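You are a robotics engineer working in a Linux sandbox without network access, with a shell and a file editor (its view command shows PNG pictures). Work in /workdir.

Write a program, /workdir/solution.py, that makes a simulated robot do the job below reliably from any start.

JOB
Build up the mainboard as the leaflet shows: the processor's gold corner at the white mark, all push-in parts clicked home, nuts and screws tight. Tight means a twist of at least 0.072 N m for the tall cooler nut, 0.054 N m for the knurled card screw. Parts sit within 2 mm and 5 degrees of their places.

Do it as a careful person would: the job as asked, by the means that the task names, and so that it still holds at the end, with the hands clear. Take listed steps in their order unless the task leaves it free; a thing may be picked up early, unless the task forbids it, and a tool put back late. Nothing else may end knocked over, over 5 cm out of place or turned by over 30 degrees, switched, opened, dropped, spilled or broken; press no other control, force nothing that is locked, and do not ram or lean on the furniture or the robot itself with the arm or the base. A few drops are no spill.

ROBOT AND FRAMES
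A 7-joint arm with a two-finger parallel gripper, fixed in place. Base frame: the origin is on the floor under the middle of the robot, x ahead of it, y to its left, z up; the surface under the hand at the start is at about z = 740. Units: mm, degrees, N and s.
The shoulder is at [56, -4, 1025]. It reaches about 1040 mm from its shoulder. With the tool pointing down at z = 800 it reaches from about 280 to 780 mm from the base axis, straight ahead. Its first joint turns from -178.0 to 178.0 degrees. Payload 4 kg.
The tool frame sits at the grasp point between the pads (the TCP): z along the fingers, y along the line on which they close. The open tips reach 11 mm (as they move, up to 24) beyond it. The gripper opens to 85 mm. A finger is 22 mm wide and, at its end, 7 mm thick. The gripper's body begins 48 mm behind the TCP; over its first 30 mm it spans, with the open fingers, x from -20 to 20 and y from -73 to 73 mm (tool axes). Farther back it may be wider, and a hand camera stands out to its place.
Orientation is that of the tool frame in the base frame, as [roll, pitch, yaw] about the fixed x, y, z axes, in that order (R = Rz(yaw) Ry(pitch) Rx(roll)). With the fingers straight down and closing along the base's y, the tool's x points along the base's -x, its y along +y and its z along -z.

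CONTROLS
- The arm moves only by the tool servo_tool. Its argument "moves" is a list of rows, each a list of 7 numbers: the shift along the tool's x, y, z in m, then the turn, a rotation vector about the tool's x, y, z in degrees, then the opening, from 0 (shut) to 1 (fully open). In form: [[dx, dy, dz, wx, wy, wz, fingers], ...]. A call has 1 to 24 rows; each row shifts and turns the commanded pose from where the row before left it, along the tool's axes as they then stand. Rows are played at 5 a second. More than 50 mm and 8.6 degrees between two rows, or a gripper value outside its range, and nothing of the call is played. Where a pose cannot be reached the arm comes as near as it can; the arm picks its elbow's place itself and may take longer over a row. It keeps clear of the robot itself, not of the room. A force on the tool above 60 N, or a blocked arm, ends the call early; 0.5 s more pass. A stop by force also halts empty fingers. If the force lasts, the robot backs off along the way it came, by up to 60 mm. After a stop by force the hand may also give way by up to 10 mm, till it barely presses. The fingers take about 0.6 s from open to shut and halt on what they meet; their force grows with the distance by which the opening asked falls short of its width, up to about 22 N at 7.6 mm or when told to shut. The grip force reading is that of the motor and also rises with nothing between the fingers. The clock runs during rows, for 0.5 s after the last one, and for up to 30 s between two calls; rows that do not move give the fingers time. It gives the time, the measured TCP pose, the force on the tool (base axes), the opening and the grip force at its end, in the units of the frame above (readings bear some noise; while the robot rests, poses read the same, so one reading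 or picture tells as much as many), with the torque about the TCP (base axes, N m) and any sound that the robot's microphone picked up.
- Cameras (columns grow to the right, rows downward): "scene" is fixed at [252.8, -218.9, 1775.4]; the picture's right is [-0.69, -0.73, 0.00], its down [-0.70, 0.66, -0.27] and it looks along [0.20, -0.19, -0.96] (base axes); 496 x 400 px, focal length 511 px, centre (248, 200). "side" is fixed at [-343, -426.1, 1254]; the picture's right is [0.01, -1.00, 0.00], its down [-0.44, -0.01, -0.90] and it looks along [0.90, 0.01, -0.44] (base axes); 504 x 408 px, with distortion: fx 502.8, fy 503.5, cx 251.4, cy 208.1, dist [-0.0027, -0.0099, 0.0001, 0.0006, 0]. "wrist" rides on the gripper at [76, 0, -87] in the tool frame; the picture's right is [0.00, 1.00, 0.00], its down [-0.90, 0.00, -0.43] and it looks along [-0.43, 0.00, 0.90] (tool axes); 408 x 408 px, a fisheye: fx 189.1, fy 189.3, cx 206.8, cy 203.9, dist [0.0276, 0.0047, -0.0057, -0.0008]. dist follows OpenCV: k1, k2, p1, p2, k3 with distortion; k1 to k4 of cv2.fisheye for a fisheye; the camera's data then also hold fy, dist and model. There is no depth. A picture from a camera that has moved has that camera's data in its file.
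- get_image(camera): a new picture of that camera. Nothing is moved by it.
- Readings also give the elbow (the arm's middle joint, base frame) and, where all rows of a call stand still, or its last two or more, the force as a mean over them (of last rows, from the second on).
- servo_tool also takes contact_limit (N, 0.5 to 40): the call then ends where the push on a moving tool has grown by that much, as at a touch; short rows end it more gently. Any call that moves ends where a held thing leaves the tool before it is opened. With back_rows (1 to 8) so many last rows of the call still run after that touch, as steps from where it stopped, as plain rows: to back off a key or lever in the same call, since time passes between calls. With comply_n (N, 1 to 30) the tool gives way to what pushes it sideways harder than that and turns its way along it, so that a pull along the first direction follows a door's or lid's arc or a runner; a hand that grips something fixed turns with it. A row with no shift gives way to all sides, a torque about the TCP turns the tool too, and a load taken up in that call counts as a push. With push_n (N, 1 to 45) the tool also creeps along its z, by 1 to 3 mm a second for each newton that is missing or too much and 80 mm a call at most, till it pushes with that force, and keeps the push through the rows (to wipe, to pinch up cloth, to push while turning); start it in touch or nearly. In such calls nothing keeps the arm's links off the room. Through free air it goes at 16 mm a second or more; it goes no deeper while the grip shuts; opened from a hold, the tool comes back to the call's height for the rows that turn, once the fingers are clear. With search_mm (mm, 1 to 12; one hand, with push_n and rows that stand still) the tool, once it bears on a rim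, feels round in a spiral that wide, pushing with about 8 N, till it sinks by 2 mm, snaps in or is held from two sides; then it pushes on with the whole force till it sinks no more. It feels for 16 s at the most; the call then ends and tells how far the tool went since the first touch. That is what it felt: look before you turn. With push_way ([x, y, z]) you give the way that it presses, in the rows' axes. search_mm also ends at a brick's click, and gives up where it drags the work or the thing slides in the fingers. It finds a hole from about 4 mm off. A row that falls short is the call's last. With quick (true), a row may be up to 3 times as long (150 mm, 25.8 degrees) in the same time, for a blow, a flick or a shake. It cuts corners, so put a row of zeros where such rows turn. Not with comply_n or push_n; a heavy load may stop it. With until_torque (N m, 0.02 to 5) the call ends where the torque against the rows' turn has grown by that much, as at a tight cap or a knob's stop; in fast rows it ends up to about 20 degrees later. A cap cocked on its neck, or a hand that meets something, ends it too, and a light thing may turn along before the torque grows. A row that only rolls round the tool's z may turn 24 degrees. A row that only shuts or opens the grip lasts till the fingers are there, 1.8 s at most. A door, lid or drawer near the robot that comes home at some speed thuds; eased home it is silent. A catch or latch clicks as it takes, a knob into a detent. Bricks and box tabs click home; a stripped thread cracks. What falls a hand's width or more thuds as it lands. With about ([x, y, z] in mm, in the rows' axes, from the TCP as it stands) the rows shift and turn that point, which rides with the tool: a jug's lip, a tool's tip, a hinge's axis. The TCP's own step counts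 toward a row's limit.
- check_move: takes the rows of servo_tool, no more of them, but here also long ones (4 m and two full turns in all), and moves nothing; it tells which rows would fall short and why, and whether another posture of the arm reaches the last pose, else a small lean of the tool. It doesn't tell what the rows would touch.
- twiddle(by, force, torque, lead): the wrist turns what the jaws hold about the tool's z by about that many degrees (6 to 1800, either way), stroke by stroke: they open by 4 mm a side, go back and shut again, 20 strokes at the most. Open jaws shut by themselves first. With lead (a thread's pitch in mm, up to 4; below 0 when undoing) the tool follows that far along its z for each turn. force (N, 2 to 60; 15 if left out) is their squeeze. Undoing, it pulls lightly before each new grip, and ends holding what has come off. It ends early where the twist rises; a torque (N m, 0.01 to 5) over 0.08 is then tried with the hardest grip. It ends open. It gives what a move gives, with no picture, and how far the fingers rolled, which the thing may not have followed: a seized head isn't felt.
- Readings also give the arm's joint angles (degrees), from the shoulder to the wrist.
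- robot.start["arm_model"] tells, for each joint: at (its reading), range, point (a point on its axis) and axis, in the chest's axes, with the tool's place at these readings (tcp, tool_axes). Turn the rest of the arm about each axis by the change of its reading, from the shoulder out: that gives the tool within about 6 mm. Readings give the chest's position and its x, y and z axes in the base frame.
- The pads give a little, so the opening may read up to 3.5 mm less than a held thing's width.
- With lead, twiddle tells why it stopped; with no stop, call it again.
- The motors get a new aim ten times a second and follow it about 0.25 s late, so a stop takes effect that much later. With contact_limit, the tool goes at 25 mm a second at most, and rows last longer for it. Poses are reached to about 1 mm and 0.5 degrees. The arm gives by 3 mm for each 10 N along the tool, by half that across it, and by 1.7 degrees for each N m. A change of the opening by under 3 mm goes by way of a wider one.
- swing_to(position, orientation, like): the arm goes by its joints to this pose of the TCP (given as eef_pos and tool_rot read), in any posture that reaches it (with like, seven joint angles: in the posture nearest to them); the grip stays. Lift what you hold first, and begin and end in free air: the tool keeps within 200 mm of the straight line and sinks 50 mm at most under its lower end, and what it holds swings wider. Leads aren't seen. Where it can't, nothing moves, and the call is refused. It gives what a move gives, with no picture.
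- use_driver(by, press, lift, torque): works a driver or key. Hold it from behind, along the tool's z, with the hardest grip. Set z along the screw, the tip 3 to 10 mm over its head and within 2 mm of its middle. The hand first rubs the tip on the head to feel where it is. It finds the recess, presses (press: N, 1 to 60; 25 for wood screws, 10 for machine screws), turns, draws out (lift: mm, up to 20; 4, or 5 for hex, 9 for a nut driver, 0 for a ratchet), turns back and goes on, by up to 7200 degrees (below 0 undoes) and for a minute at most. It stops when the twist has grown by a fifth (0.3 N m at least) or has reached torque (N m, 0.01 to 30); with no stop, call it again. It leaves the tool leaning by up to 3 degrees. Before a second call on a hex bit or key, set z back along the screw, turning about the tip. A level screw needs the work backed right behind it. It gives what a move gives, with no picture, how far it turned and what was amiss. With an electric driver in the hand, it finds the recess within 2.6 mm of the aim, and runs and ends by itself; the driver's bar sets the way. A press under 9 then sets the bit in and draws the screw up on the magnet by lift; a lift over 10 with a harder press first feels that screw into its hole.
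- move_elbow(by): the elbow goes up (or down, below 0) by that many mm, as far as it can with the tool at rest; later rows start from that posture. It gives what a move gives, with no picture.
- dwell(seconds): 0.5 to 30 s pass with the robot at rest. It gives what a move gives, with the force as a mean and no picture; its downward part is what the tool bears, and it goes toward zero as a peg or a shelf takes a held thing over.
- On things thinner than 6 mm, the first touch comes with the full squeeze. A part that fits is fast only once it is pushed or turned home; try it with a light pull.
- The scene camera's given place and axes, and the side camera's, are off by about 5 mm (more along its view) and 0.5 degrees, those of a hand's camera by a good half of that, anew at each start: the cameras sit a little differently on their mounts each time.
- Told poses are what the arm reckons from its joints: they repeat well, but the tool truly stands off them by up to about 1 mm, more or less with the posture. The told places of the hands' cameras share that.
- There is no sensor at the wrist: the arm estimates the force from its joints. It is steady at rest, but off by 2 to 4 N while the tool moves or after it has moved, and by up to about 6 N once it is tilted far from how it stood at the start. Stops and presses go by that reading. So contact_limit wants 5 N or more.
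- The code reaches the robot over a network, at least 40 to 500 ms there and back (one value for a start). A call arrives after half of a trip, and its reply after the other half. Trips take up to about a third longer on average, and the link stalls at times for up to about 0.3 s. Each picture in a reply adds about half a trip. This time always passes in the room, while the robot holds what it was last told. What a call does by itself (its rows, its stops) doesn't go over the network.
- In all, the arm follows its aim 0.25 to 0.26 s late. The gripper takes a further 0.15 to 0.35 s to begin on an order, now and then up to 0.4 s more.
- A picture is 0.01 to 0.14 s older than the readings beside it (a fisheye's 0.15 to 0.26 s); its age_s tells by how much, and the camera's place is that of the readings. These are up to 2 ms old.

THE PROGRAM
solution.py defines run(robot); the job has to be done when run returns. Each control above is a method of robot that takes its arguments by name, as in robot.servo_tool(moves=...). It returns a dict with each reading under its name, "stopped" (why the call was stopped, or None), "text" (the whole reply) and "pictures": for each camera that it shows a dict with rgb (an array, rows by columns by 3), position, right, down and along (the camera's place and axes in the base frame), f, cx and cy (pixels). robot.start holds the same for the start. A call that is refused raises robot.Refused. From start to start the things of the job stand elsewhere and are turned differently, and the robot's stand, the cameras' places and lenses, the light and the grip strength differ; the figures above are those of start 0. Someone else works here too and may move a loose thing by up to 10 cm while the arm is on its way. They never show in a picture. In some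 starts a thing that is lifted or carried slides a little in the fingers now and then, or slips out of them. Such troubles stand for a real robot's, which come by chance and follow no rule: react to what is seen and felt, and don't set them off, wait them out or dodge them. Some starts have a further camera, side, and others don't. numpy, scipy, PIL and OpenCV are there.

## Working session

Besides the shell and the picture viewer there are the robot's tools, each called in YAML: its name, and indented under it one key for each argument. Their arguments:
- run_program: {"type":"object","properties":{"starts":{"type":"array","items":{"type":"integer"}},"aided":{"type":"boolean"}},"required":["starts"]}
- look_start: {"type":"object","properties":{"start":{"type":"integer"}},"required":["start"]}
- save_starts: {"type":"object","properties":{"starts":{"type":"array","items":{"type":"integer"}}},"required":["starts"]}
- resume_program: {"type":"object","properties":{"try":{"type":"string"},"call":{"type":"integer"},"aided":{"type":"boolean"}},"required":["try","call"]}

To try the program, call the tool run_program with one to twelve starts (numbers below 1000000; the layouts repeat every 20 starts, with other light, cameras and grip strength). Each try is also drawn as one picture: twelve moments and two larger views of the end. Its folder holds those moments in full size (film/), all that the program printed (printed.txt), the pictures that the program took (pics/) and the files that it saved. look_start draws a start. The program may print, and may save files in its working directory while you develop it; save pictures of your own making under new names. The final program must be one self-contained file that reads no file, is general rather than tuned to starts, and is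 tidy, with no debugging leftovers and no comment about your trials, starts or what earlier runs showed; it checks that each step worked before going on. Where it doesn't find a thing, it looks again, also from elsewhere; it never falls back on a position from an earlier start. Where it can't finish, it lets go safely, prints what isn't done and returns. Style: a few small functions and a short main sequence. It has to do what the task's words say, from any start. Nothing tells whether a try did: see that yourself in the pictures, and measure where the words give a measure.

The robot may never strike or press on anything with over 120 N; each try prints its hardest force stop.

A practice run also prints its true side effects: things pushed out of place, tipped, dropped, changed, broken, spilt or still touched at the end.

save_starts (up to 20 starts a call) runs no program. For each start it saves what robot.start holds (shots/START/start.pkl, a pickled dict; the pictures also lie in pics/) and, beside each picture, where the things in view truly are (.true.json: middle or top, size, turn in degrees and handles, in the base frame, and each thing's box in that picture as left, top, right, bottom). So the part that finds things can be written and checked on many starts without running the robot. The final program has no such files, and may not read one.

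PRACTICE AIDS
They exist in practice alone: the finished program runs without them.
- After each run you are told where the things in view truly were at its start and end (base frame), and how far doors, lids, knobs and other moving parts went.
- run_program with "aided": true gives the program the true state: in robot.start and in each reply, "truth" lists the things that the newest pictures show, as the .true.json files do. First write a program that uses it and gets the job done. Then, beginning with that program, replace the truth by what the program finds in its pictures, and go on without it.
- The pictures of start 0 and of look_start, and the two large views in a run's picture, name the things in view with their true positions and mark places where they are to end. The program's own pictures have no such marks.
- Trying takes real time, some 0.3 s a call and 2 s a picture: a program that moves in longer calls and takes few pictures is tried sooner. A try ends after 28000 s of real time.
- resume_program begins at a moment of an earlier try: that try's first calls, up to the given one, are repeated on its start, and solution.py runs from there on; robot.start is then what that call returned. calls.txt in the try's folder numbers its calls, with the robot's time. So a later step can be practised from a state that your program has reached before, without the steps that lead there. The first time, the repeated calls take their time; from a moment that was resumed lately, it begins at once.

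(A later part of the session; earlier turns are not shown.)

```bash
cd /workdir; cat src/d_arm.py src/e_world.py src/f_find.py
```

```text
# ---------------------------------------------------------------- the arm

UPPER_ARM, FOREARM, WRIST = 420.8, 314.3, 309.5
OPEN, EMPTY, CAMERA = 85, 0.7, np.array([76, 0, -87])


def pointing_down(yaw):
    """The tool straight down, with the camera on the side that `yaw` points to."""
    return spin(Z, yaw + 180) @ spin(Y, 180)


class Arm:
    """Keeps the pose that the arm was last told and what it last read."""

    def __init__(self, robot):
        self.robot, self.opening, self.latched = robot, OPEN, False
        self.shoulder = np.add(robot.start['chest position'], robot.start['arm_model']['point'][0] * (X + Y))
        self.read(robot.start)
        self.aim = self.tcp

    def read(self, reply):
        self.reply, self.width, self.force = reply, reply['grip_width'], np.array(reply['ft_force'])
        self.tcp = pose(reply['eef_pos'])
        self.tcp[:3, :3] = Rotation.from_euler('xyz', reply['tool_rot'], degrees=True).as_matrix()
        for sound in re.findall('snap|pop', ' '.join(re.findall('heard:.*', reply['text']))):
            self.latched = sound == 'snap'
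        if 'left the tool' in str(reply.get('stopped')):
            raise Trouble('the part slipped out of the hand')

    def posture(self, tool):
        """The joint angles for a tool pose with the elbow up, and how awkward they are: infinite out of reach."""
        wrist = tool[:3, 3] - WRIST * tool[:3, 2] - self.shoulder
        reach = norm(wrist)
        if not 290 < reach < UPPER_ARM + FOREARM - 4 or wrist[2] < 0 and norm(wrist[:2]) < 300:
            return None, np.inf
        elbow = np.arccos((reach ** 2 - UPPER_ARM ** 2 - FOREARM ** 2) / (2 * UPPER_ARM * FOREARM))
        lean = np.arccos(wrist[2] / reach) - np.arcsin(FOREARM * np.sin(elbow) / reach)
        swing, lean, elbow = np.degrees([np.arctan2(wrist[1], wrist[0]), lean, elbow])
        rest = (spin(Z, swing) @ spin(Y, lean + elbow))[:3, :3].T @ tool[:3, :3] * (-1, -1, 1)
        roll, bend, twist = np.degrees([np.arctan2(rest[1, 2], rest[0, 2]), np.arccos(rest[2, 2].clip(-1, 1)),
                                        np.arctan2(rest[2, 1], -rest[2, 0])])
        if abs(roll) > 125:
            roll, bend, twist = roll - 180 * np.sign(roll), -bend, twist - 180 * np.sign(twist)
        if abs(bend) > 110 or abs(twist) > 160:
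            return None, np.inf
        strain = max(abs(twist) - 100, 0) / 30 + max(25 - abs(bend), 0) / 10 + max(abs(bend) - 95, 0) / 10 + max(reach - 715, 0) / 14
        return np.array([swing, lean, 0, elbow, -roll, bend, -twist]), strain

    def eased(self, tool, limit):
        """The pose, leant outward by up to `limit` degrees where the arm is at full stretch, and how awkward it is."""
        if norm(tool[:3, 3] - WRIST * tool[:3, 2] - self.shoulder) < 718:
            return tool, self.posture(tool)[1]
        axis = unit(np.cross(tool[:3, 3] - self.shoulder, Z))
        leant = [nudged(tool, 0, axis * angle) for angle in range(limit + 1)]
        costs = [self.posture(option)[1] + angle for angle, option in enumerate(leant)]
        return leant[np.argmin(costs)], min(costs)

    def tool_at(self, angles):
        tool = pose(self.shoulder)
        for roll, bend, length in zip(angles[0:6:2] * (1, -1, -1), angles[1:6:2], (UPPER_ARM, FOREARM, WRIST)):
            tool = tool @ spin(Z, roll) @ spin(Y, bend) @ pose(length * Z)
        return tool @ spin(Z, 180 - angles[6])

    def play(self, rows, **options):
        for first in range(0, len(rows), 24):
            self.read(self.robot.servo_tool(moves=rows[first:first + 24], **options))
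            if self.reply['stopped']:
                break

    def glide(self, *targets, step=45, **options):
        """Straight moves through the targets; tells whether the last was reached."""
        rows = []
        for target in targets:
            shift, turn = target[:3, 3] - self.aim[:3, 3], turn_of(inv(self.aim) @ target)
            count = int(max(norm(shift) / step, norm(turn) / 8)) + 1
            for n in range(count):
                axes = (self.aim @ pose(turn=turn * n / count))[:3, :3]
                rows.append([*map(float, shift @ axes / count / 1000), *map(float, turn / count), float(self.opening / OPEN)])
            self.aim = target
        self.play(rows, **options)
        arrived = not self.reply['stopped'] and norm((self.tcp - self.aim)[:3, 3]) < 6
        if not arrived:
            self.aim = self.tcp
        return arrived

    def swing(self, target):
        """A move by the joints, which also sets the elbow up again."""
        angles = Rotation.from_matrix(target[:3, :3]).as_euler('xyz', degrees=True)
        self.read(self.robot.swing_to(position=target[:3, 3].tolist(), orientation=angles.tolist(),
                                      like=self.posture(target)[0].tolist()))
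        self.aim = target

    def grip(self, opening):
        self.opening = min(max(opening, 0), OPEN)
        self.play([[0, 0, 0, 0, 0, 0, float(self.opening / OPEN)]] * 3)

    def settle(self):
        self.read(self.robot.dwell(seconds=0.5))
        self.aim = self.tcp

    def correct(self):
        """Takes out what the arm still lacks of its aim."""
        target = self.aim
        self.settle()
        if norm((self.tcp - target)[:3, 3]) > 0.5:
            self.glide(target)

    def push(self, force, **options):
        down = (-Z @ self.tcp[:3, :3]).tolist()
        self.play([[0, 0, 0, 0, 0, 0, float(self.opening / OPEN)]] * 6, push_n=force, push_way=down, **options)
        self.aim = self.tcp

    def ease(self, idle):
        """Gives way till the force is back at what it read in free air."""
        self.settle()
        axes = self.tcp[:3, :3]
        if norm(self.force - idle) > 3:
            self.glide(pose(axes @ ((self.force - idle) @ axes * (0.15, 0.15, 0.3))) @ self.aim)

    def hand(self):
        return Thing('hand', hand(round(self.width)), self.tcp)

    def within_reach(self, tool):
        """The pose itself, or else one leant outward or shifted toward or away from the robot that the arm reaches with ease."""
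        outward = unit((tool[:3, 3] - WRIST * tool[:3, 2] - self.shoulder) * (X + Y))
        best, least = tool, 60 * self.posture(tool)[1]
        for shift, lean in itertools.product(sorted(range(-400, 200, 10), key=abs), (0, 2, 4, 7)):
            if abs(shift) + lean < least:
                option = nudged(tool, outward * shift, np.cross(outward, Z) * lean)
                cost = 60 * self.posture(option)[1] + abs(shift) + lean
                if cost < least:
                    best, least = option, cost
        return best


# ---------------------------------------------------------------- the work place

class World:
    """The arm, and what is known about the things round it."""

    def __init__(self, robot):
        self.arm, self.lens = Arm(robot), Lens(robot.start['pictures']['wrist'])
        self.mount, self.gain, self.level, self.held = np.eye(4), np.ones(3), 740, None
        self.board, self.table, self.leaflet = Thing('board', BOARD), Thing('table', None), Thing('leaflet', LEAFLET)
        self.furniture = {kind.name: Thing(kind.name, kind.shape, None, kind) for kind in FURNITURE}
        self.parts = [Thing(kind.name, kind.shape, None, kind, 'home' if kind.homes[0] and not kind.twist else 'loose')
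                      for kind in PARTS for _ in kind.seats]
        self.things = [self.board, self.table, self.leaflet, Thing('floor', FLOOR, np.eye(4)), *self.furniture.values(), *self.parts]

    def others(self, *apart):
        return [thing for thing in self.things if thing.pose is not None and thing not in apart]

    def carried(self, tool):
        """The hand at a tool pose, and what it holds."""
        load = [self.held[0].at(tool @ self.held[1])] if self.held else []
        return [self.arm.hand().at(tool), *load]

    def room(self, tools):
        """How far the hand and what it holds stay from everything else at these tool poses."""
        obstacles = Obstacles(self.others(self.held and self.held[0]))
        return min(obstacles.room(thing) for tool in tools for thing in self.carried(tool))

    def raised(self, tool, height):
        """The pose lifted till all that the arm carries is that high above the table."""
        lowest = min(carry(thing.pose, thing.shape.hull)[:, 2].min() for thing in self.carried(tool))
        return self.arm.within_reach(pose(max(self.level + height - lowest, 0) * Z) @ tool)

    def travel(self, target):
        """Up, across and down to the target, no higher than it takes to clear everything."""
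        arm = self.arm
        for height in range(50, 300, 15):
            start, end = self.raised(arm.aim, height), self.raised(target, height)
            path = between(start, end, 16)
            postures = [arm.posture(tool)[0] for tool in path]
            straight = (all(angles is not None for angles in postures) and abs(np.diff(postures, axis=0)).max() < 20
                        and abs(postures[0] - arm.reply['joint angles']).max() < 25)
            if not straight:
                first = arm.reply['joint angles'] if postures[0] is None else postures[0]
                path = [arm.tool_at(angles) for angles in np.linspace(first, postures[-1], 16)]
            if self.room(path) > 15:
                break
        if straight:
            arrived = arm.glide(start, end, target)
        else:
            arm.glide(start)
            arm.swing(end)
            arrived = not arm.reply['stopped'] and arm.glide(target)
        if not arrived:
            raise Trouble('the arm did not get where it was sent')

    def snap(self):
        self.arm.settle()
        picture = self.arm.robot.get_image(camera='wrist')['pictures']['wrist']
        return View(picture, self.arm.hand(), self.lens, self.mount, self.gain)

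    def look(self, point, yaw, distance, tilt=0):
        """A picture of a point from that far above it, the camera facing `yaw` from the fingers."""
        tool = pointing_down(yaw) @ spin(Y, tilt)
        tool[:3, 3] = point - tool[:3, :3] @ (CAMERA + distance * Z)
        while self.room([self.arm.within_reach(tool)]) < 20:
            tool[2, 3] += 15
        self.travel(self.arm.within_reach(tool))
        return self.snap()

    def bearing(self, point):
        return np.degrees(np.arctan2(*(point - self.arm.shoulder)[1::-1]))

    def look_closely(self, thing):
        point = thing.centre()
        return [self.look(point, self.bearing(point) + turn, 135 + thing.shape.radius / 2, -20) for turn in (-75, 75)]

    def spots(self, middle, radius, count=30000):
        """Random spots just above the table, round a point."""
        spots = np.c_[rng.uniform(-radius, radius, (count, 2)) + middle[:2], self.level + rng.uniform(5, 35, count)]
        return spots[norm(spots[:, :2] - middle[:2], axis=1) < radius]


def guess_gain(rgb):
    """A first white balance, from all that has the hue of the table."""
    rgb = rgb.reshape(-1, 3).astype(float)
    wood = (rgb[:, 0] > 100) & (rgb[:, 0] > 1.1 * rgb[:, 1]) & (rgb[:, 0] > 1.45 * rgb[:, 2])
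    return PAINTS['wood'][1] / np.median(rgb[wood], axis=0) * 1.1 if wood.sum() > 500 else np.ones(3)


def find_board(world):
    """Looks for the board where the first picture suggests it, and then all round the robot."""
    arm, board = world.arm, world.board
    picture = arm.reply['pictures']['wrist']
    world.gain = guess_gain(picture['rgb'])
    view = View(picture, arm.hand(), world.lens, world.mount, world.gain)
    spots = world.spots(arm.shoulder, 900)
    hint = np.median(Finder(BOARD, [view], []).guesses(spots, [np.eye(4)])[:, :3, 3], axis=0)
    for yaw in world.bearing(hint) + np.array([0, -45, 45, -90, 90]):
        view = world.look(carry(spin(Z, yaw), (540, 0, world.level)) + arm.shoulder * (X + Y), yaw, 420)
        world.gain = guess_gain(view.rgb)
        view.correct(world.mount, world.gain)
        finder = Finder(BOARD, [view], [])
        board.pose = finder.climb(finder.guesses(spots, [pose(world.level * Z)]), (30, 30, 0, 0, 0, 15))[0]
        if fit(board, [view], [], (10, 10, 5, 0.5, 0.5, 3)) > 0.22 and finder.rate(board.pose[None])[1][0] > 5000:
            return view
    raise Trouble('the board was not found')


def survey(world):
    """Pictures of the whole work place, and of the board from all sides."""
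    def look(x, y, turn, distance, tilt=0):
        return world.look(carry(world.board.pose, (x, y, 0)), yaw_of(world.board.pose) + 90 + turn, distance, tilt)
    views = [look(0, -10, -90, 230, -20), look(0, -10, 90, 230, -20)]
    views += [look(x, -130, 0, 280) for x in (310, 110, -110, -310)]
    return views + [look(x, 120, 0, 280, 10) for x in (-310, -110, 110, 310)]


def adjust(world, views):
    """Moves the camera on the hand, and the board, till the board's edges and the finger pads fit in all the views."""
    board, drift = world.board, np.zeros(12)
    stiffness = np.diag(1 / np.square([4, 4, 4, 0.5, 0.5, 0.5, 10, 10, 1, 0.01, 0.01, 3]))
    for reach in (14, 8, 5, 2.5, 1.5, 1.5):
        edges, slopes, centre = [], [], board.centre()
        for view in views[:4 if reach > 3 else None]:
            found = [find_edges(view, board, [view.hand], reach), find_edges(view, Thing('pads', PADS, view.hand.pose), [], reach)]
            for seen, on_board in zip(found[:1 + (reach < 2)], (1, 0)):
                edges.append(seen)
                slopes.append(np.c_[-seen.slopes(view.eye) @ np.kron(np.eye(2), view.pose[:3, :3]), on_board * seen.slopes(centre)])
        change = solve(edges, slopes, stiffness, drift, reach)[0]
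        drift += change
        world.mount = world.mount @ pose(change[:3], change[3:6])
        board.pose = pose(centre + change[6:9], change[9:]) @ pose(-centre) @ board.pose
        for view in views:
            view.correct(world.mount, world.gain)


def calibrate(world, views):
    """Finds the camera's true place and the board's pose; only then do the first two views, from the sides, agree with the rest."""
    first = pose((*world.board.pose[:2, 3], world.level), Z * yaw_of(world.board.pose))
    for scatter in (0, *[3] * 11):
        world.mount, world.board.pose = pose(rng.normal(0, scatter, 3)), first
        for view in views:
            view.correct(world.mount, world.gain)
        adjust(world, views)
        agreements = [agreement(world.board, [view], []) for view in views]
        if min(agreements[:2]) > 0.75 * np.median(agreements[2:]):
            world.level = world.board.pose[2, 3]
            return
    raise Trouble('the pictures of the board do not agree with each other')


def measure_table(world, views):
    """The table reaches as far as wood is seen; the leaflet stands where the wood ends behind the board."""
    steps = np.arange(-600, 600, 4)
    grid = np.dstack([*np.meshgrid(steps, steps), np.zeros((len(steps),) * 2)])
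    votes = []
    for view in views:
        where = view.lens.index(view.project(carry(world.board.pose, grid)))
        shown = view.render([world.board])[0][where] > 5000
        votes.append(shown * np.sign(paint_odds()[view.code[where], list(PAINTS).index('wood')] - 1))
    wood = np.sign(np.sum(votes, axis=0))
    xs, ys = (steps[count > 0.4 * count.max()] for count in ((wood > 0).sum(0), (wood > 0).sum(1)))
    world.table.shape, world.table.pose = Shape(box('wood', xs[0], xs[-1], ys[0], 600, -25, 0), step=20), world.board.pose
    fit(world.table, views, world.others(world.table), (10, 10, 0.1, 0.01, 0.01, 0.3), (8, 4, 2))
    lines = []
    for yaw in np.arange(-40, 41, 1.5):
        along, behind = np.moveaxis(carry(spin(Z, -yaw), grid[90:211, 90:211])[..., :2], 2, 0)
        stencil = (abs(along) < 210) * (abs(behind) < 25) * -np.sign(behind)
        match = cv2.filter2D(wood, -1, stencil) * (grid[..., 1] > 160)
        lines.append((match.max(), yaw, match.argmax()))
    _, yaw, place = max(lines)
    world.leaflet.pose = world.board.pose @ pose(grid.reshape(-1, 3)[place], yaw * Z) @ spin(X, -28.4)
    fit(world.leaflet, views, world.others(world.leaflet), (20, 10, 0.1, 0.05, 0.05, 3), (12, 6, 3))


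# ---------------------------------------------------------------- finding the things

SEARCH_ORDER = [('graphics card',), ('network card',), ('processor sink',), ('fan',), ('regulator sink',), ('chipset sink',),
                ('memory card',), ('processor',), ('nut', 'screw', 'beeper', 'coin cell')]


def resting(shape, turn, level):
    """The shape turned that way, with its lowest point at that level."""
    return pose((level - carry(pose(turn=turn), shape.hull)[:, 2].min()) * Z, turn)


def homes(world, kind):
    name, places = kind.homes
    return [world.furniture[name].pose @ pose(place) for place in places]


def refit(thing, views, others, reaches=(5, 2.5, 1.5)):
    """Fits a thing that rests on something; a flat one stays flat."""
    if thing.state == 'home':
        return fit(thing, views, others, (0.3, 0.3, 0.1, 0.05, 0.05, 0.3), reaches[-2:])
    tilt = 4 if 'card' in thing.name or abs(thing.pose[2, 2]) < 0.999 else 0.3
    rise = 0.2 if not thing.kind.seats else 3 if len(views) > 1 else 0.6
    return fit(thing, views, others, (3, 3, rise, tilt, tilt, 4), reaches)


def candidates(world, kind, finder, fallen):
    """The few poses of a thing that suit the colours best."""
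    shape, table = kind.shape, world.table
    spots = carry(table.pose, rng.uniform((*table.shape.low[0, :2], 2), (480, 330, 45), (60000, 3)))
    stride, tilt = 2 + shape.radius / 6, 20 * ('card' in kind.name or fallen)
    rise = 30 if tilt else 12 * bool(kind.seats)
    freedom = np.array([stride, stride, rise / 4, tilt, tilt, np.degrees(stride / shape.radius)])
    guesses = finder.guesses(spots, [resting(shape, turn, world.level) for turn in kind.stances], rise)
    if shape.rod.all():
        return list(finder.climb(guesses, freedom, keep=12))
    poses, middle = list(finder.climb(guesses, freedom)), pose(shape.middle[0])
    poses += [best @ middle @ turn @ inv(middle) for best in poses[:2] for turn in CUBE_TURNS if tilt or turn[2, 2] > 0.9]
    return list(finder.climb(np.array(poses), freedom / 3, 5))


def rated_poses(world, things, views, others):
    """Poses for things of one kind, each with a mark for how well it suits colours and edges and could rest there."""
    finder, obstacles, rated = Finder(things[0].shape, views, others), Obstacles(others), []
    kind, known = things[0].kind, [thing.pose for thing in things if thing.pose is not None]
    at_home = [home for home in homes(world, kind) if all(norm((home - other.pose)[:3, 3]) > 5 for other in others)]
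    for frame in at_home + known + candidates(world, kind, finder, any(thing.state == 'lost' for thing in things)):
        tried = things[0].at(frame)
        agreement = refit(tried, sorted(views, key=lambda view: norm(view.eye - tried.centre()))[:4], others, (3, 1.5))
        gain, cover = finder.rate(tried.pose[None])
        odds = 1 / (1 + (obstacles.room(tried, enough=0) / 4) ** 2) * (1 - 0.2 * (tried.pose[2, 2] < 0.9))
        if any(norm((tried.pose - home)[:3, 2:]) < 2 for home in at_home):
            odds = 1.5
        rated.append((agreement ** 2 * odds * max(gain[0] + 0.5 * cover[0], 0.01 * cover[0]), tried))
    return rated


def search(world, things, views):
    """Shares the best poses out among things that look alike, no two at one place."""
    others, rated = world.others(*things), []
    for name in dict.fromkeys(thing.name for thing in things):
        rated += rated_poses(world, [thing for thing in things if thing.name == name], views, others)
    rated.sort(key=lambda entry: -entry[0])
    marks, poses = np.full((len(things), len(rated)), -1e3), {}
    for mark, tried in reversed(rated):
        place = next(n for n, (_, best) in enumerate(rated) if norm(best.centre() - tried.centre()) < 11)
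        for n in np.flatnonzero([thing.kind is tried.kind for thing in things]):
            marks[n, place], poses[n, place] = np.sqrt(mark), tried.pose
    for n, place in zip(*linear_sum_assignment(marks, maximize=True)):
        things[n].pose = poses.get((n, place))


def seen_closely(thing, views):
    centre = thing.centre()
    return sum(norm(view.eye - centre) < 170 + thing.shape.radius and view.render([])[0][view.lens.index(view.project(centre))] > 0
               for view in views) > 1


def send_home(world):
    for kind in PARTS:
        for part, home in zip([part for part in world.parts if part.kind is kind], homes(world, kind)):
            if part.state == 'home':
                part.pose = home


def take_stock(world, views, wanted=SEARCH_ORDER):
    """Finds the wanted parts that are not yet on the board, and looks closely at what is small or may lie askew."""
    for thing in world.furniture.values():
        search(world, [thing], views)
        if (thing.pose[:3, 0] @ world.board.pose[:3, 0]) < 0 and thing.kind.repeat == 180:
            thing.pose = thing.pose @ spin(Z, 180)
    send_home(world)
    groups = [[part for part in world.parts if part.name in names and part.state in ('loose', 'lost')] for names in wanted]
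    for group in filter(None, groups):
        search(world, group, views)
    for group in groups:
        for _ in range(4):
            doubtful = [part for part in group if part.pose is not None and not seen_closely(part, views)
                        and (part.state == 'lost' or not re.search('sink|fan', part.name))]
            if not doubtful:
                break
            for part in doubtful:
                views = views + ([] if seen_closely(part, views) else world.look_closely(part))
            search(world, group, views)


def look_round(world):
    """Finds the board, the table and all things on it."""
    views = [find_board(world), *survey(world)]
    calibrate(world, views[1:])
    measure_table(world, views)
    world.gain = white_balance(views, [world.board, world.table])
    for view in views:
        view.correct(world.mount, world.gain)
    take_stock(world, views)


def find_again(world, part):
    """Looks for a part round where it last was, and over the whole work place."""
    point, views = np.append(part.centre()[:2], world.level + 10), []
    part.state, world.arm.opening = 'lost', OPEN
    for turn in (-90, 0, 90):
        views.append(world.look(point, world.bearing(point) + turn, 220, -20))
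    take_stock(world, views + survey(world), [names for names in SEARCH_ORDER if part.name in names])
    part.state = 'loose'


def fins_lie_across(sink, view):
    steps = np.linspace(-14, 14, 57)
    top = carry(sink.pose, np.dstack([*np.meshgrid(steps, steps), np.full((57, 57), sink.shape.high[0, 2])]))
    grey = sample(view.image, view.project(top)).sum(2)
    return np.diff(grey.mean(1)).std() > np.diff(grey.mean(0)).std()


def confirm(world, part, views):
    """Fits the part where it is thought to be, also as to which way round it lies; tells whether it is there."""
    if part.state == 'home':
        holder = world.furniture[part.kind.homes[0]]
        refit(holder, views, world.others(holder))
        send_home(world)
    others, before = world.others(part), part.pose
    agreement = refit(part, views, others, (8, 4, 2, 1.5))
    gain, cover = Finder(part.shape, views, others).rate(part.pose[None])
    if agreement < 0.2 or gain[0] < -1.2 * cover[0]:
        part.pose = before
        return False
    if part.name == 'chipset sink' and fins_lie_across(part, views[0]):
        part.pose = part.pose @ spin(Z, 90)
    return True
```

```bash
cd /workdir; cat src/g_plan.py src/h_act.py
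```

```text
# ---------------------------------------------------------------- choosing grasps

@dataclass
class Access:
    """How the hand gets at a part that rests at `frame`.

    It comes along `way`, opened to `opening`, and leaves with the part through the tool poses `out` and then upward."""
    frame: np.ndarray
    grasp: Grasp
    tool: np.ndarray
    opening: float
    way: np.ndarray
    cost: float
    blockers: list
    seat: bool
    out: tuple = ()


class Planner:
    """Finds grasps that suit both where a part is and where it is to go."""

    def __init__(self, world, part, fixed=()):
        self.world, self.part = world, part
        self.obstacles = Obstacles(world.others(part))
        self.movable = np.array([thing.state not in ('', 'seated') and thing not in fixed for thing in self.obstacles.owner])
        touching = self.obstacles.gaps(part, enough=2)
        self.leeway = np.where(touching > -3, touching - 1, -np.inf)

    def rising(self, thing):
        return self.obstacles.gaps(thing, 150 * Z, 6)

    def access(self, frame, grasp, budget=np.inf, seat=False, trapped=False):
        """The best access with this grasp, if there is one that costs less than the budget."""
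        arm, part, best = self.world.arm, self.part.at(frame), None
        tool, strain = arm.eased(frame @ grasp.tool, 0 if seat else 7)
        closed = Thing('hand', hand(round(grasp.width)), tool)
        if strain >= budget or self.obstacles.gaps(closed, enough=1)[~self.movable].min() < -0.3:
            return None
        hit = self.rising(part) < (np.minimum(self.leeway, 0) - 0.5 if frame is self.part.pose else 0.5)
        leaving = self.obstacles.gaps(closed, enough=6) if trapped else self.rising(closed)
        length = 35 if arm.posture(pose(35 * Z) @ tool)[1] < 3 else 20
        ways = [tool[:3, 2] * length] + [-length * Z] * int(-0.999 < tool[2, 2] < -0.5)
        for way, play in itertools.product(ways, (6, 3)):
            opened = Thing('hand', hand(round(min(grasp.width + 2 * play, OPEN))), tool)
            ends = sum(arm.posture(pose(shift) @ tool)[1] for shift in (-way, 20 * Z))
            cost = strain + ends / 6 + (play < 6) + (way is not ways[0]) * 0.3
            if cost >= budget or Obstacles([part]).room(opened, -way, 2) < 1:
                continue
            gaps = np.min([leaving, self.obstacles.gaps(opened, -way, 6), self.rising(opened.at(pose(-way) @ tool))], axis=0)
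            blocked = self.movable & (hit | (gaps < 1))
            blockers, room = list(dict.fromkeys(self.obstacles.owner[blocked])), gaps[~blocked].min()
            cost += 2 / (max(room, 0) + 0.5) + 12 * len(blockers)
            if room > -0.3 and cost < budget:
                best, budget = Access(frame, grasp, tool, grasp.width + 2 * play, way, cost, blockers, seat), cost
        return best

    def best(self, pairs, budget=np.inf, seat=False):
        """Of pairs of a pose and (cost, grasp), the cheapest access and its whole cost."""
        found = None
        for frame, (cost, grasp) in pairs:
            access = cost < budget and self.access(frame, grasp, budget - cost, seat)
            if access:
                found, budget = access, cost + access.cost
        return found, budget

    def escape(self, pick):
        """Grows a random tree of moves till one lets the part rise; gives the tool poses that lead there."""
        closed = Thing('hand', hand(round(pick.grasp.width)), pick.tool)
        limits = [(self.part, self.leeway), (closed, self.obstacles.gaps(closed, enough=2) - 0.5)]

        def free(frame, way):
            change = frame @ inv(pick.frame)
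            return self.world.arm.posture(change @ pick.tool)[1] < 4 and all(
                (self.obstacles.gaps(thing.at(change @ thing.pose), way, 2) >= limit).all() for thing, limit in limits)

        marks, middle = self.part.shape.marks, pose(self.part.shape.centre)
        paths, places = [[pick.frame]], [carry(pick.frame, marks)]
        for _ in range(900):
            aim = nudged(pick.frame @ middle, rng.normal((0, 0, 20), (40, 40, 20)), rng.normal(0, 15, 3)) @ inv(middle)
            distances = norm(np.array(places) - carry(aim, marks), axis=2).max(1)
            path = paths[distances.argmin()]
            steps = between(path[-1], aim, int(distances.min() / 2) + 2)[1:16]
            steps = list(itertools.takewhile(lambda frame: free(frame, 0 * Z), steps))
            if steps:
                paths.append(path + steps[-1:])
                places.append(carry(steps[-1], marks))
                if free(steps[-1], 150 * Z):
                    return [frame @ inv(pick.frame) @ pick.tool for frame in paths[-1][1:]]
        return None

    def picks(self):
        """The accesses to the part where it lies, the best first."""
        part, picks, budget = self.part, [], np.inf
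        trapped = (self.rising(part) < np.minimum(self.leeway, 0) - 0.5)[~self.movable].any()
        for grasp in sorted(part.kind.grasps, key=lambda grasp: grasp.cost):
            pick = grasp.cost < budget and self.access(part.pose, grasp, budget - grasp.cost, trapped=trapped)
            if pick:
                picks.append(pick)
                budget = min(budget, grasp.cost + pick.cost + 6)
        picks.sort(key=lambda pick: pick.grasp.cost + pick.cost)
        if not trapped:
            return picks
        for pick in picks[:8]:
            pick.out = self.escape(pick)
            if pick.out:
                return [pick]
        return []

    def rests(self, count):
        """Places to put the part down: on the table, with an edge over the table's rim, or in the tray's wide holes."""
        world, kind, shape = self.world, self.part.kind, self.part.shape
        left, front = world.table.shape.low[0, :2]
        if kind.name == 'screw':
            yield from (world.furniture['tray'].pose @ pose((x, y, 10), turn * Z)
                        for x, y, _ in PART['nut'].homes[1] for turn in range(0, 360, 20))
        for _ in range(count):
            turn = kind.stances[rng.integers(len(kind.stances) - ('card' in kind.name))]
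            drop = 4.5 * (kind.name == 'screw' and self.part.pose[2, 2] < -0.7)
            frame, place = resting(shape, turn, drop), rng.uniform((left, front), (500, 200))
            if shape.half[0].min() < 1 and rng.random() < 0.8:
                frame = spin(Z, 90 * rng.integers(4) - yaw_of(frame)) @ frame
                frame[:2, 3] = place[0], front - min(15, 0.45 * shape.radius) - carry(frame, shape.corners[0])[:, 1].min()
            else:
                frame = spin(Z, rng.uniform(0, 360)) @ frame
                frame[:2, 3] += np.maximum(place, np.add((left, front), 30 + shape.radius)) - carry(frame, shape.centre)[:2]
            spots = carry(frame, shape.hull)
            if spots[:, 0].min() > left + 5 and abs(spots[:, 0]).min() > 160:
                yield world.table.pose @ frame

    def best_rest(self, firsts, lasts):
        """A rest that one of the first grasps reaches and, if possible, one of the last grasps can fetch the part from."""
        part, found, budget = self.part, None, np.inf
        above = Obstacles([thing for thing in self.world.others(part) if thing is not self.world.table])
        for rest in self.rests(1500):
            room = above.room(part.at(rest), enough=50) if rest[2, 3] < self.world.level + 8 or not part.kind.twist else 50
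            cost = norm(carry(rest, part.shape.centre) - part.centre()) / 150 + (50 - room) / 20
            if room > 8 and cost < budget:
                onward, more = self.best(((rest, last) for last in lasts), min(budget - cost, 10))
                cost += more if onward else 30 - 8 * rest[2, 2]
                put, more = self.best(((rest, first) for first in firsts), min(budget - cost, firsts[0][0] + 11))
                if put and not put.blockers:
                    found, budget = put, cost + more
        return found

    def destination(self, firsts, seat):
        """An access with one of the first grasps to where the part goes next: the seat if possible, or else a rest."""
        kind, steep = self.part.kind, -0.998 if self.part.kind.twist else -0.6
        goals = [seat @ spin(Z, turn) for turn in np.arange(0, 360, kind.repeat) if seat is not None]
        put = self.best(((goal, first) for first in firsts if first[1].tool[2, 2] < steep for goal in goals), seat=True)[0]
        if not put:
            lasts = sorted(((grasp.cost, grasp) for grasp in kind.grasps if grasp.tool[2, 2] < steep), key=lambda last: last[0])
            lasts = [last for last in lasts[:50] if not goals or any(self.access(goal, last[1], 20, True) for goal in goals)]
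            put = self.best_rest(firsts[:30], lasts)
        if not put:
            raise Trouble(f'there is no place to put the {kind.name} down')
        return put

    def plan(self, seat):
        """An access where the part is, and one with the same grasp where it goes next."""
        picks = {pick.grasp: pick for pick in self.picks()}
        if not picks:
            raise Trouble(f'there is no way to grasp the {self.part.name}')
        put = self.destination([(grasp.cost + pick.cost, grasp) for grasp, pick in picks.items()], seat)
        return picks[put.grasp], put


# ---------------------------------------------------------------- moving the parts

def gap_between(shape, first, second):
    return norm(carry(first, shape.marks) - carry(second, shape.marks), axis=1).max()


def bed_down(world, part):
    """Sets a part that lies on the table exactly onto it, and a lying rod's x axis level."""
    frame = part.pose
    if part.shape.rod.all() and abs(frame[2, 2]) < 0.9:
        frame = frame @ spin(Z, np.degrees(np.arctan2(-frame[2, 0], frame[2, 1])))
    height = carry(frame, part.shape.hull)[:, 2].min() - world.level
    part.pose = pose(-height * Z * (height < 1.2)) @ frame


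def pick_up(world, part, pick, wary):
    """Grasps and lifts the part; declines if a last look shows that it lies otherwise than planned."""
    arm = world.arm
    arm.opening = pick.opening
    world.travel(arm.within_reach(pose(30 * Z - pick.way) @ pick.tool))
    if not confirm(world, part, [world.snap()]) and wary:
        raise Trouble(f'the {part.name} is not where it was')
    if gap_between(part.shape, part.pose, pick.frame) > 3:
        return False
    change = part.pose @ inv(pick.frame)
    arm.glide(pose(-pick.way) @ change @ pick.tool)
    arm.correct()
    arrived = arm.glide(change @ pick.tool, contact_limit=9)
    if arrived:
        arm.correct()
        arm.grip(0)
    if not arrived or abs(arm.width - pick.grasp.width) > 3 or arm.width < EMPTY:
        let_go(world, pick)
        raise Trouble(f'the hand missed the {part.name}')
    off = inv(arm.tcp) @ part.pose @ pick.grasp.tool
    world.held, part.state = (part, pose(off[:3, 3] * (X + Z), turn_of(off) * Y) @ inv(pick.grasp.tool)), 'loose'
    for tool in pick.out:
        arm.glide(change @ tool, contact_limit=20)
    arm.glide(pose(20 * Z) @ arm.aim, contact_limit=20)
    return True


def let_go(world, access):
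    arm = world.arm
    arm.grip(access.opening)
    world.held = None
    arm.glide(pose(-access.way) @ arm.aim)


def look_at_held(world, view):
    """Measures how the part sits in the fingers; tells how far it has slid there."""
    (part, in_hand), tcp = world.held, world.arm.tcp
    if world.arm.width < EMPTY:
        raise Trouble(f'the {part.name} is no longer in the hand')
    for slack in ((0.6, 0.3, 0.45, 0.5, 1.5, 0.5), (1.5, 0.3, 4, 0.5, 8, 0.5)):
        part.pose = tcp @ in_hand
        agreement = fit(part, [view], world.others(part), slack, (8, 4, 2, 1.5), tcp[:3, :3])
        slide = gap_between(part.shape, part.pose, tcp @ in_hand)
        if slide < 2 and agreement > 0.2:
            break
    if agreement < 0.2:
        return 0
    world.held = part, inv(tcp) @ part.pose
    return slide


def bring_over(world, put, seat):
    """Carries the part to just over where it goes, choosing anew if it has slid; gives the access as it is now seen."""
    arm, part = world.arm, world.held[0]
    for _ in range(4):
        height = part.kind.depth if put.seat else 4
        world.travel(arm.within_reach(pose((height + 20) * Z) @ put.frame @ inv(world.held[1])))
        view = world.snap()
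        if look_at_held(world, view) < 2.5:
            break
        put = Planner(world, part, world.parts).destination([(0, Grasp(inv(world.held[1]), arm.width, 0))], seat)
    anchor = world.board if put.seat else world.furniture['tray']
    seen = anchor.at(anchor.pose)
    if norm(anchor.centre() - part.centre()) < anchor.shape.radius:
        fit(seen, [view], world.others(anchor), (1, 1, 0.3, 0.05, 0.05, 0.3), (2.5, 1.5))
    put.tool = seen.pose @ inv(anchor.pose) @ put.frame @ inv(world.held[1])
    arm.glide(pose((height + 3) * Z) @ put.tool, contact_limit=8)
    arm.correct()
    return put


def set_down(world, part, put):
    arm = world.arm
    arm.glide(pose(0.3 * Z) @ put.tool, contact_limit=6)
    part.pose = arm.tcp @ world.held[1]
    let_go(world, put)
    if not confirm(world, part, world.look_closely(part)):
        raise Trouble(f'the {part.name} did not stay where it was put')


def press(world, part):
    """Presses a part home with the tips of the shut fingers."""
    arm, top = world.arm, (part.kind.middle, 0, part.shape.high[:2, 2].max())
    touches = [(part.pose, (grasp.cost, grasp)) for grasp in pinches(top, 0, (-3,), (90,), shifts=(0,))]
    touch = Planner(world, part, world.parts).best(touches, seat=True)[0]
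    if touch:
        arm.opening = 0
        world.travel(pose(10 * Z) @ touch.tool)
        arm.correct()
        arm.glide(pose(-6 * Z) @ touch.tool, contact_limit=6)
        for force in (15, 28, 42):
            if not arm.latched:
                arm.push(force)
        arm.glide(pose(20 * Z) @ arm.aim)


def tighten(world, part):
    arm = world.arm
    for _ in range(8):
        arm.read(arm.robot.twiddle(by=720, force=15, torque=1.5 * part.kind.twist, lead=0.7))
        arm.aim = arm.tcp
        if arm.reply['stopped'] or arm.reply['fingers rolled'] < 700:
            return True
    return False


def sits(world, part):
    """Whether close pictures show the part in its seat."""
    views, seen, board = world.look_closely(part), part.at(part.pose), world.board.at(world.board.pose)
    fit(board, views, world.others(world.board), (1, 1, 1, 0.1, 0.1, 0.2), (2.5, 1.5))
    agreement = fit(seen, views, world.others(part), (3, 3, 3, 3, 3, 4))
    off = inv(part.pose) @ world.board.pose @ inv(board.pose) @ seen.pose
    return agreement > 0.25 and norm(off[:3, 3]) < 1.8 and norm(turn_of(off)) < 2.5


def install(world, part, put, seat):
    """Feels the part into its seat, makes it fast and checks that it is."""
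    arm, kind = world.arm, part.kind
    arm.latched, idle = False, arm.force
    arm.glide(pose(-6 * Z) @ put.tool, contact_limit=6)
    if not arm.latched:
        arm.push(kind.click or 8, search_mm=4)
    arm.ease(idle)
    part.pose = seat
    tight = kind.twist and tighten(world, part)
    let_go(world, put)
    if kind.click and not arm.latched:
        press(world, part)
    if not (arm.latched if kind.click else tight if kind.twist else sits(world, part)):
        raise Trouble(f'the {part.name} did not go home')
    part.state = 'seated'


def free_hand(world):
    """Lowers whatever the hand still holds till it touches, opens and rises."""
    arm = world.arm
    arm.settle()
    if world.held:
        part, in_hand = world.held
        if arm.width > EMPTY:
            arm.glide(pose((world.level - carry(arm.tcp @ in_hand, part.shape.hull)[:, 2].min()) * Z) @ arm.aim, contact_limit=6)
        part.pose, world.held = arm.tcp @ in_hand, None
        arm.grip(arm.width + 12)
    arm.glide(world.raised(arm.aim, 100))


def move(world, part, seat, chain=()):
    """Moves the part into its seat, by way of rests where needed; with no seat, just out of the way."""
    mishaps, wary = 0, True
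    for _ in range(16):
        try:
            bed_down(world, part)
            pick, put = Planner(world, part, chain).plan(seat)
            if pick.blockers or put.blockers:
                move(world, (pick.blockers + put.blockers)[0], None, (*chain, part))
            elif pick_up(world, part, pick, wary):
                put, wary = bring_over(world, put, seat), True
                if put.seat:
                    return install(world, part, put, seat)
                set_down(world, part, put)
                if seat is None:
                    return
        except Trouble as trouble:
            mishaps, wary = mishaps + 1, False
            if mishaps > 4:
                raise
            print(f'{trouble}; looking again')
            free_hand(world)
            find_again(world, part)
    raise Trouble(f'the {part.name} could not be brought to its place')


def run(robot):
    world = World(robot)
    try:
        look_round(world)
        for part, (x, y, z, yaw) in zip(world.parts, [seat for kind in PARTS for seat in kind.seats]):
            move(world, part, world.board.pose @ pose((x, y, z), yaw * Z))
    except (Trouble, robot.Refused) as trouble:
        print(f'Stopped: {trouble}. Not done:', ', '.join(part.name for part in world.parts if part.state != 'seated'))
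    free_hand(world)
```

```bash
cd /workdir/w; for f in data.py bench.py s1.py s2.py dev_spy.py dev_layout.py lib.py ed.py build.py; do echo "#### $f"; cat $f; done
```

```text
#### data.py
"""all recorded surveys: Data(key) -> w (uncalibrated), V (views), n (layout), tags"""
from bench import *
import sv
KEYS=['013_start%d'%n for n in range(60,72)]+['014_start%d'%n for n in range(72,80)]+RUNS+['sv%d'%n for n in range(20)]
class Data:
    def __init__(s,key,cal=True):
        s.key=key; s.tags={}
        if key[:2]=='sv':
            s.n=int(key[2:]); s.w,s.V=sv.loadsv(s.n); s.truth=None
        else:
            s.n=int(key.split('start')[1])%20; R=Rec(key); s.w=w=R.w; w.mount=np.eye(4); s.R=R
            e=R.pick('stock'); m=len(e[0]['shots']) if e else len(R.d['shots'])
            first=R.d['shots'][0][0]; w.gain=guess_gain(cv2.imdecode(first['rgb'],1)); s.V=[R.view(i) for i in range(m)]
            if not e: s.tags=dict(R.E[-1]['tags'])
            w.board.pose=None
        if cal:
            c=load('/workdir/w/cal52.pkl')[key]; w=s.w; w.mount,w.board.pose,w.gain=c['mount'],c['board'],c['gain']; w.level=w.board.pose[2,3]
            w.table.shape=Shape(('wood',False,*c['table']),step=20); w.table.pose=c['tablepose']; w.leaflet.pose=c['leaflet']
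            for v in s.V: v.correct(w.mount,w.gain)
    def true(s):
        R=sv.refs(s.n); out={}
        for t in [*s.w.furniture.values(),*s.w.parts]:
            r=next(r for r in R if r.name==t.name); R.remove(r); out[t]=r.pose
        return out
def first_board(w,view):
    spots=w.spots(w.arm.shoulder,900); finder=Finder(BOARD,[view],[])
    w.board.pose=finder.climb(finder.guesses(spots,[pose(w.level*Z)]),(30,30,0,0,0,15))[0]; return fit(w.board,[view],[],(10,10,5,.5,.5,3))
#### bench.py
from rv import *
NAME={'processor sink':'processor heat sink','nut':'tall cooler nut','fan':'small cooler fan','chipset sink':'square chipset heat sink','regulator sink':'long regulator heat sink','memory card':'long memory card','screw':'knurled card screw'}
def true_centre(R,i,t):
    c=[np.array(x['centre']) for x in R.d['shots'][i][2] or [] if x['name']==NAME.get(t.name,t.name)]
    return min(c,key=lambda c:norm(c-t.centre())) if c else np.full(3,np.nan)
RUNS=['012_start%d'%n for n in (40,41,42,43,45,46,47,49,50,53,55,57)]
#### s1.py
"""stock benchmark: python3 s1.py FROM TO [seed]"""
from data import *
import lib
from multiprocessing import Pool
def err(t,true):
    if t.pose is None: return 999
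    if t.shape.rod.all(): return norm(carry(t.pose,t.shape.marks)-carry(true,t.shape.marks),axis=1).max()
    rep=90 if t.name=='chipset sink' else t.kind.repeat
    return min(gap_between(t.shape,t.pose@spin(Z,a),true) for a in np.arange(0,360,rep))
def go(key):
    D=Data(key); w=D.w; T=D.true(); lib.rng=np.random.default_rng(int(sys.argv[3]) if len(sys.argv)>3 else 0); t0=time.time(); looks=[]
    def look_closely(thing):
        d,i=min((norm(carry(T[p],p.shape.centre)-thing.centre()),i) for i,p in enumerate(w.parts) if ('close',i) in D.tags) if D.tags else (99,0)
        looks.append(thing.name[:3]+'?'*int(d>30))
        return [D.V[k] for k in D.tags['close',i]] if d<30 else []
    w.look_closely=look_closely
    lib.look_over_board=lambda world:(looks.append('BOARD'),[D.V[v[0]] for k,v in D.tags.items() if k[0]=='board'])[1]
    try: take_stock(w,D.V[:11])
    except Trouble as e: looks.append(str(e))
    out=[]
    for t in T:
        e=min(err(t,T[o]) for o in T if o.name==t.name)
        if e>3 and t.state!='home': out.append(f'{t.name[:7]}:{e:.0f}')
    return f'{key[-2:]} {time.time()-t0:.0f}s '+' '.join(out)+'   | '+' '.join(l for l in looks if len(l)>3)+f' ({len(looks)})'
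if __name__=='__main__':
    keys=KEYS[int(sys.argv[1]):int(sys.argv[2])]
    with Pool(2,maxtasksperchild=1) as p:
        for r in p.imap(go,keys): print(r,flush=True)
#### s2.py
from s1 import *
def go(key):
    D=Data(key); w=D.w; T=D.true(); out=[]
    for t in w.furniture.values(): t.pose=T[t]
    send_home(w)
    for name in ('graphics card','network card'):
        i,p=next((i,p) for i,p in enumerate(w.parts) if p.name==name)
        for VV in (D.V[:11],D.V[:11]+[D.V[k] for k in D.tags['close',i]]):
            others=w.others(p); p.pose=None; t0=time.time(); r=sorted(rated_poses(w,[p],VV,others),key=lambda e:-e[0]); dt=time.time()-t0
            F=Finder(p.shape,VV,others); t=p.at(T[p]); q=refit(t,sorted(VV, key=lambda view: norm(view.eye - t.centre()))[:4],others,(3,1.5)); g,c=F.rate(t.pose[None])
            b=r[0][1]; gb,cb=F.rate(b.pose[None])
            out.append(f'{name[:3]} T{q*q*(g[0]+.5*c[0]):.0f}(q{q:.2f} g{g[0]:.0f}) F{r[0][0]:.0f}(g{gb[0]:.0f}) e{err(b,T[p]):.0f}')
        p.pose=T[p]
    return key[-2:]+' '+' | '.join(out)+f' {dt:.1f}s'
with Pool(2,maxtasksperchild=1) as p:
    for r in p.imap(go,KEYS[:20]): print(r,flush=True)
#### dev_spy.py
import pickle,time,traceback
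LOG=open('log.txt','w'); EVENTS=[]
np.set_printoptions(precision=1,suppress=True,linewidth=200)
def log(*a): print(*a,file=LOG,flush=True)
class Spy:
    def __init__(s,robot): s.robot=robot; s.start=robot.start; s.Refused=robot.Refused; s.last=robot.start; s.shots=[]; s.n=0; s.world=None
    def __getattr__(s,name):
        def call(**k):
            r=getattr(s.robot,name)(**k); s.n+=1
            if name=='get_image':
                s.shots.append(({a:(cv2.imencode('.png',b)[1] if a=='rgb' else b) for a,b in r['pictures']['wrist'].items()},{k:v for k,v in s.last.items() if k not in('pictures','arm_model','truth')},r.get('truth')))
                log(f'   #{s.n} picture {len(s.shots)-1}')
            else:
                s.last=r; w=s.world; p=np.array(r['eef_pos'])
                if w and w.board.pose is not None: p=carry(inv(w.board.pose),p)
                t=' | '.join(l for l in r['text'].split('\n') if l.split(':')[0] not in('clock','eef_pos','tool_rot','ft_force','torque','grip_width','gripper_force','joint angles','elbow','chest position','chest axes','mean force',"joints allow a turn about the tool's z of",'truth'))
                t=t.replace("the force on the tool changed by as much as was asked; the commanded pose now lies on the row's line, as far along as the tool got",'contact')
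                log(f"   #{s.n} t{r['clock']:.0f} {name} {len(k.get('moves',[]))}",{a:b for a,b in k.items() if a not in('moves','position','orientation','like','seconds','push_way')} or '',p,'F',np.array(r['ft_force']),'Tz',r['torque'][2],'w',r['grip_width'],'j3 %.0f'%r['joint angles'][2],t[:500])
            return r
        return call
SPY=None
def snapshot(tag,part,n=1,**k):
    w=SPY.world; EVENTS.append(dict(tag=tag,name=part.name,pose=part.pose,shots=list(range(len(SPY.shots)-n,len(SPY.shots))),things=[(t.name,t.pose,t.state) for t in w.things],**k))
def wrap(name):
    def deco(g):
        f=globals()[name]; globals()[name]=lambda *a,**k:g(f,*a,**k)
    return deco
def onboard(v): return SPY.world.board.pose[:3,:3].T@v
@wrap('confirm')
def _(f,world,part,views):
    b=part.pose; r=f(world,part,views)
    t=part.at(part.pose); q=fit(t,views,world.others(part),(.01,)*6,(1.5,)); g,c=Finder(part.shape,views,world.others(part)).rate(part.pose[None])
    log(f'confirm {part.name} {r} q{q:.2f} gain{g[0]/(c[0]+1e-9):.2f} moved',onboard(part.centre()-part.at(b).centre()),turn_of(part.pose@inv(b))); snapshot('confirm',part,len(views),before=b,ok=r); return r
@wrap('look_at_held')
def _(f,world,view):
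    part,before=world.held
    try: r=f(world,view)
    finally: snapshot('held',part,before=before)
    log(f'held {part.name} slide {r:.1f}',carry(world.held[1],part.shape.centre)-carry(before,part.shape.centre),turn_of(world.held[1]@inv(before))); return r
@wrap('sits')
def _(f,world,part):
    r=f(world,part); log('sits',part.name,r); snapshot('sits',part,2); return r
@wrap('take_stock')
def _(f,world,views,*a):
    f(world,views,*a); snapshot('stock',world.board,len(SPY.shots)); log('stock; cpu %.0f'%time.process_time())
@wrap('find_again')
def _(f,world,part):
    log('TROUBLE',part.name); n=len(SPY.shots); f(world,part); snapshot('again',part,len(SPY.shots)-n); log('found',part.name,carry(inv(world.board.pose),part.centre()),part.pose[2,:3].round(2).tolist())
@wrap('install')
def _(f,world,part,put,seat):
    log('INSTALL',part.name,'seat tool at',carry(inv(world.board.pose),put.tool[:3,3]),'z',onboard(put.tool[:3,2]).round(2).tolist()); f(world,part,put,seat); log('DONE',part.name,'t%.0f'%SPY.last['clock'])
_plan=Planner.plan
def plan(self,seats):
    t0=time.process_time(); pick,put=_plan(self,seats); B=inv(self.world.board.pose)
    log(f'PLAN {self.part.name}',carry(B,self.part.centre()),'up',self.part.pose[2,:3].round(2).tolist(),'->','seat' if put.seat else carry(B@put.frame,self.part.shape.centre),f'cost {pick.grasp.cost:.1f}+{pick.cost:.1f}+{put.cost:.1f} w{pick.grasp.width:.1f} z',(B@pick.tool)[:3,2].round(2).tolist(),'out',len(pick.out),[b.name for b in pick.blockers+put.blockers],f'cpu {time.process_time()-t0:.0f}')
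    return pick,put
Planner.plan=plan
_world=World.__init__
def _init(self,robot): _world(self,robot); robot.world=self
World.__init__=_init
def dump():
    w=SPY.world
    pickle.dump(dict(shots=SPY.shots,events=EVENTS,mount=w.mount,gain=w.gain,table=(w.table.shape.low,w.table.shape.high) if w.table.shape else None,things=[(t.name,t.pose,t.state) for t in w.things],start={k:v for k,v in SPY.start.items()}),open('rec.pkl','wb'))
@wrap('run')
def _(f,robot):
    global SPY
    SPY=Spy(robot)
    try: f(SPY)
    except Exception: print(traceback.format_exc()[-600:])
    log('cpu',time.process_time()); dump()
#### dev_layout.py
def layout(w): return int(norm(np.array([[232, -521, 677, -290], [105, -576, 549, -306], [84, -539, 548, -310], [59, -573, 479, -306], [92, -616, 514, -341], [125, -487, 550, -237], [168, -578, 620, -307], [197, -557, 621, -305], [126, -556, 563, -320], [40, -583, 479, -307], [149, -492, 585, -201], [125, -486, 551, -250], [105, -586, 533, -304], [214, -467, 656, -200], [99, -583, 537, -303], [83, -632, 549, -377], [119, -582, 550, -306], [196, -561, 658, -316], [91, -521, 515, -270], [191, -470, 655, -199]])-np.r_[w.furniture['tray'].pose[:2,3],w.furniture['stand'].pose[:2,3]],axis=1).argmin())
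#### lib.py
import glob,pickle,sys,time
for _f in sorted(glob.glob('/workdir/src/[a-y]_*.py')): exec(compile(open(_f).read(),_f,'exec'))
from cam import save
from mos import tile
from truth import things as truth_things
np.set_printoptions(precision=2,suppress=True,linewidth=170)
def load(f): return pickle.load(open(f,'rb'))
def mkview(p):
    t,R=p['tcp']; T=pose(t); T[:3,:3]=R
    return View(p,Thing('hand',hand(round(p['grip'])),T),Lens(p),np.eye(4),(1,1.09,1.23))
def draw(view,things,centre,w,px=400,others=(),hand=True):
    centre=np.asarray(centre,float)
    d=unit(centre-view.eye); up=-view.pose[:3,1]; ex=unit(np.cross(d,up)); ey=np.cross(ex,d)
    u,v=np.meshgrid((np.arange(px)+.5)/px*w-w/2,w/2-(np.arange(px)+.5)/px*w)
    im=sample(view.image,view.project(centre+u[...,None]*ex+v[...,None]*ey))
    im=(255*(im/255).clip(0,1)**.75).astype(np.uint8)
    for t in things:
        e=find_edges(view,t,[o for o in [*things,*others]+[view.hand]*hand if o is not t],1.5)
        r=e.points-view.eye; r=r*(norm(centre-view.eye)/(r@d))[:,None]+view.eye-centre
        wt=e.match(np.zeros(len(r)),.7)[1] if len(r) else []
        for q,k in zip(r,wt):
            cv2.circle(im,(int((q@ex/w+.5)*px),int((.5-q@ey/w)*px)),1,(0,255,0) if k>.3 else (255,0,255),-1)
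    return im
def over(view,things,scale=1):
    im=cv2.resize((255*(view.image/255).clip(0,1)**.75).astype(np.uint8)[:320],None,fx=scale,fy=scale,interpolation=cv2.INTER_CUBIC)
    for t in things:
        e=find_edges(view,t,[o for o in [*things,view.hand] if o is not t],1.5)
        wt=e.match(np.zeros(len(e.points)),.7)[1] if len(e.points) else []
        for q,k in zip(((view.project(e.points)+.5)*scale).astype(int),wt):
            if q[1]<len(im): im[q[1],q[0]]=(0,255,0) if k>.3 else (255,0,255)
    return im
def label(im,t): cv2.putText(im,str(t),(3,14),0,.5,(255,255,0)); return im
def near(V,Xp,n=4):
    o=[(norm(Xp-v.eye),i) for i,v in enumerate(V) if norm(v.project(np.array(Xp,float))-[206,204])<175 and (v.project(np.array(Xp,float))[1]<220 or abs(v.project(np.array(Xp,float))[0]-200)<45 and v.project(np.array(Xp,float))[1]<290)]
    return [V[i] for _,i in sorted(o)[:n]]
def fitdims(thing,views,others,sig=3,reaches=(5,3,2,1.5),show=True,hand=True):
    """frees every solid's bounds; pose stays"""
    sh=thing.shape; names=list(PAINTS); M=len(sh.low); lo,hi=sh.low.copy(),sh.high.copy(); drift=np.zeros(6*M)
    for reach in reaches:
        s=Shape(*[(names[p],r,l,h) for p,r,l,h in zip(sh.paint,sh.rod,lo,hi)],step=sh.step); t=Thing('',s,thing.pose)
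        E=[find_edges(v,t,[*others]+[v.hand]*hand,reach) for v in views]; SL=[]
        for e in E:
            f=((carry(inv(t.pose),e.points)-s.low[e.solid])/(2*s.half[e.solid])); g=e.slope@t.pose[:3,:3]
            J=np.zeros((len(f),M,6)); J[np.arange(len(f)),e.solid]=np.c_[g*(1-f),g*f]; SL.append(J.reshape(len(f),6*M))
        K=np.eye(6*M)/sig**2
        for m in range(M):
            if s.half[m,2]<.2:
                a=np.zeros(6*M);a[6*m+2]=1;a[6*m+5]=-1;K+=np.outer(a,a)*1e4
            if s.rod[m]:
                a=np.zeros(6*M);a[6*m+np.array([0,3,1,4])]=[-1,1,1,-1];K+=np.outer(a,a)*1e4
        c,w=solve(E,SL,K,drift,reach); drift+=c; c=c.reshape(M,6); lo+=c[:,:3]; hi+=c[:,3:]; hi=np.maximum(hi,lo+.05)
    A=np.vstack(SL); sd=np.sqrt(np.diag(inv(A.T*w@A/.49+K))).reshape(M,6)
    if show:
        print(thing.name,'q',w.mean().round(2))
        for m in range(M):
            f=lambda v,k:('%.1f'%v)+('?' if sd[m,k]>.3 else '')
            print(' ',m,names[sh.paint[m]],'rod' if sh.rod[m] else '', ' | '.join(f(lo[m,k],k)+' '+f(hi[m,k],k+3) for k in range(3)))
    return Thing(thing.name,Shape(*[(names[p],r,l,h) for p,r,l,h in zip(sh.paint,sh.rod,lo,hi)],step=sh.step),thing.pose)
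def P(x,y,z,yaw): return pose((x,y,z),(0,0,yaw))
class Fake:
    def __init__(s,n): s.start=load(f'/workdir/shots/{n}/start.pkl')
#### ed.py
def sub(f,a,b):
    f='/workdir/src/'+f if '/' not in f else f
    s=open(f).read(); assert s.count(a)==1,(f,a,s.count(a)); open(f,'w').write(s.replace(a,b))
def cut(f,a,b,new):
    f='/workdir/src/'+f if '/' not in f else f
    s=open(f).read(); i=s.index(a); j=s.index(b,i) if b else len(s); open(f,'w').write(s[:i]+new+s[j:])
#### build.py
import glob,sys
src=''.join(open(f).read() for f in sorted(glob.glob('/workdir/src/[a-y]_*.py')))
for f in sys.argv[1:]: src+='\n\n'+open(f).read()
open('/workdir/solution.py','w').write(src.rstrip()+'\n')
```

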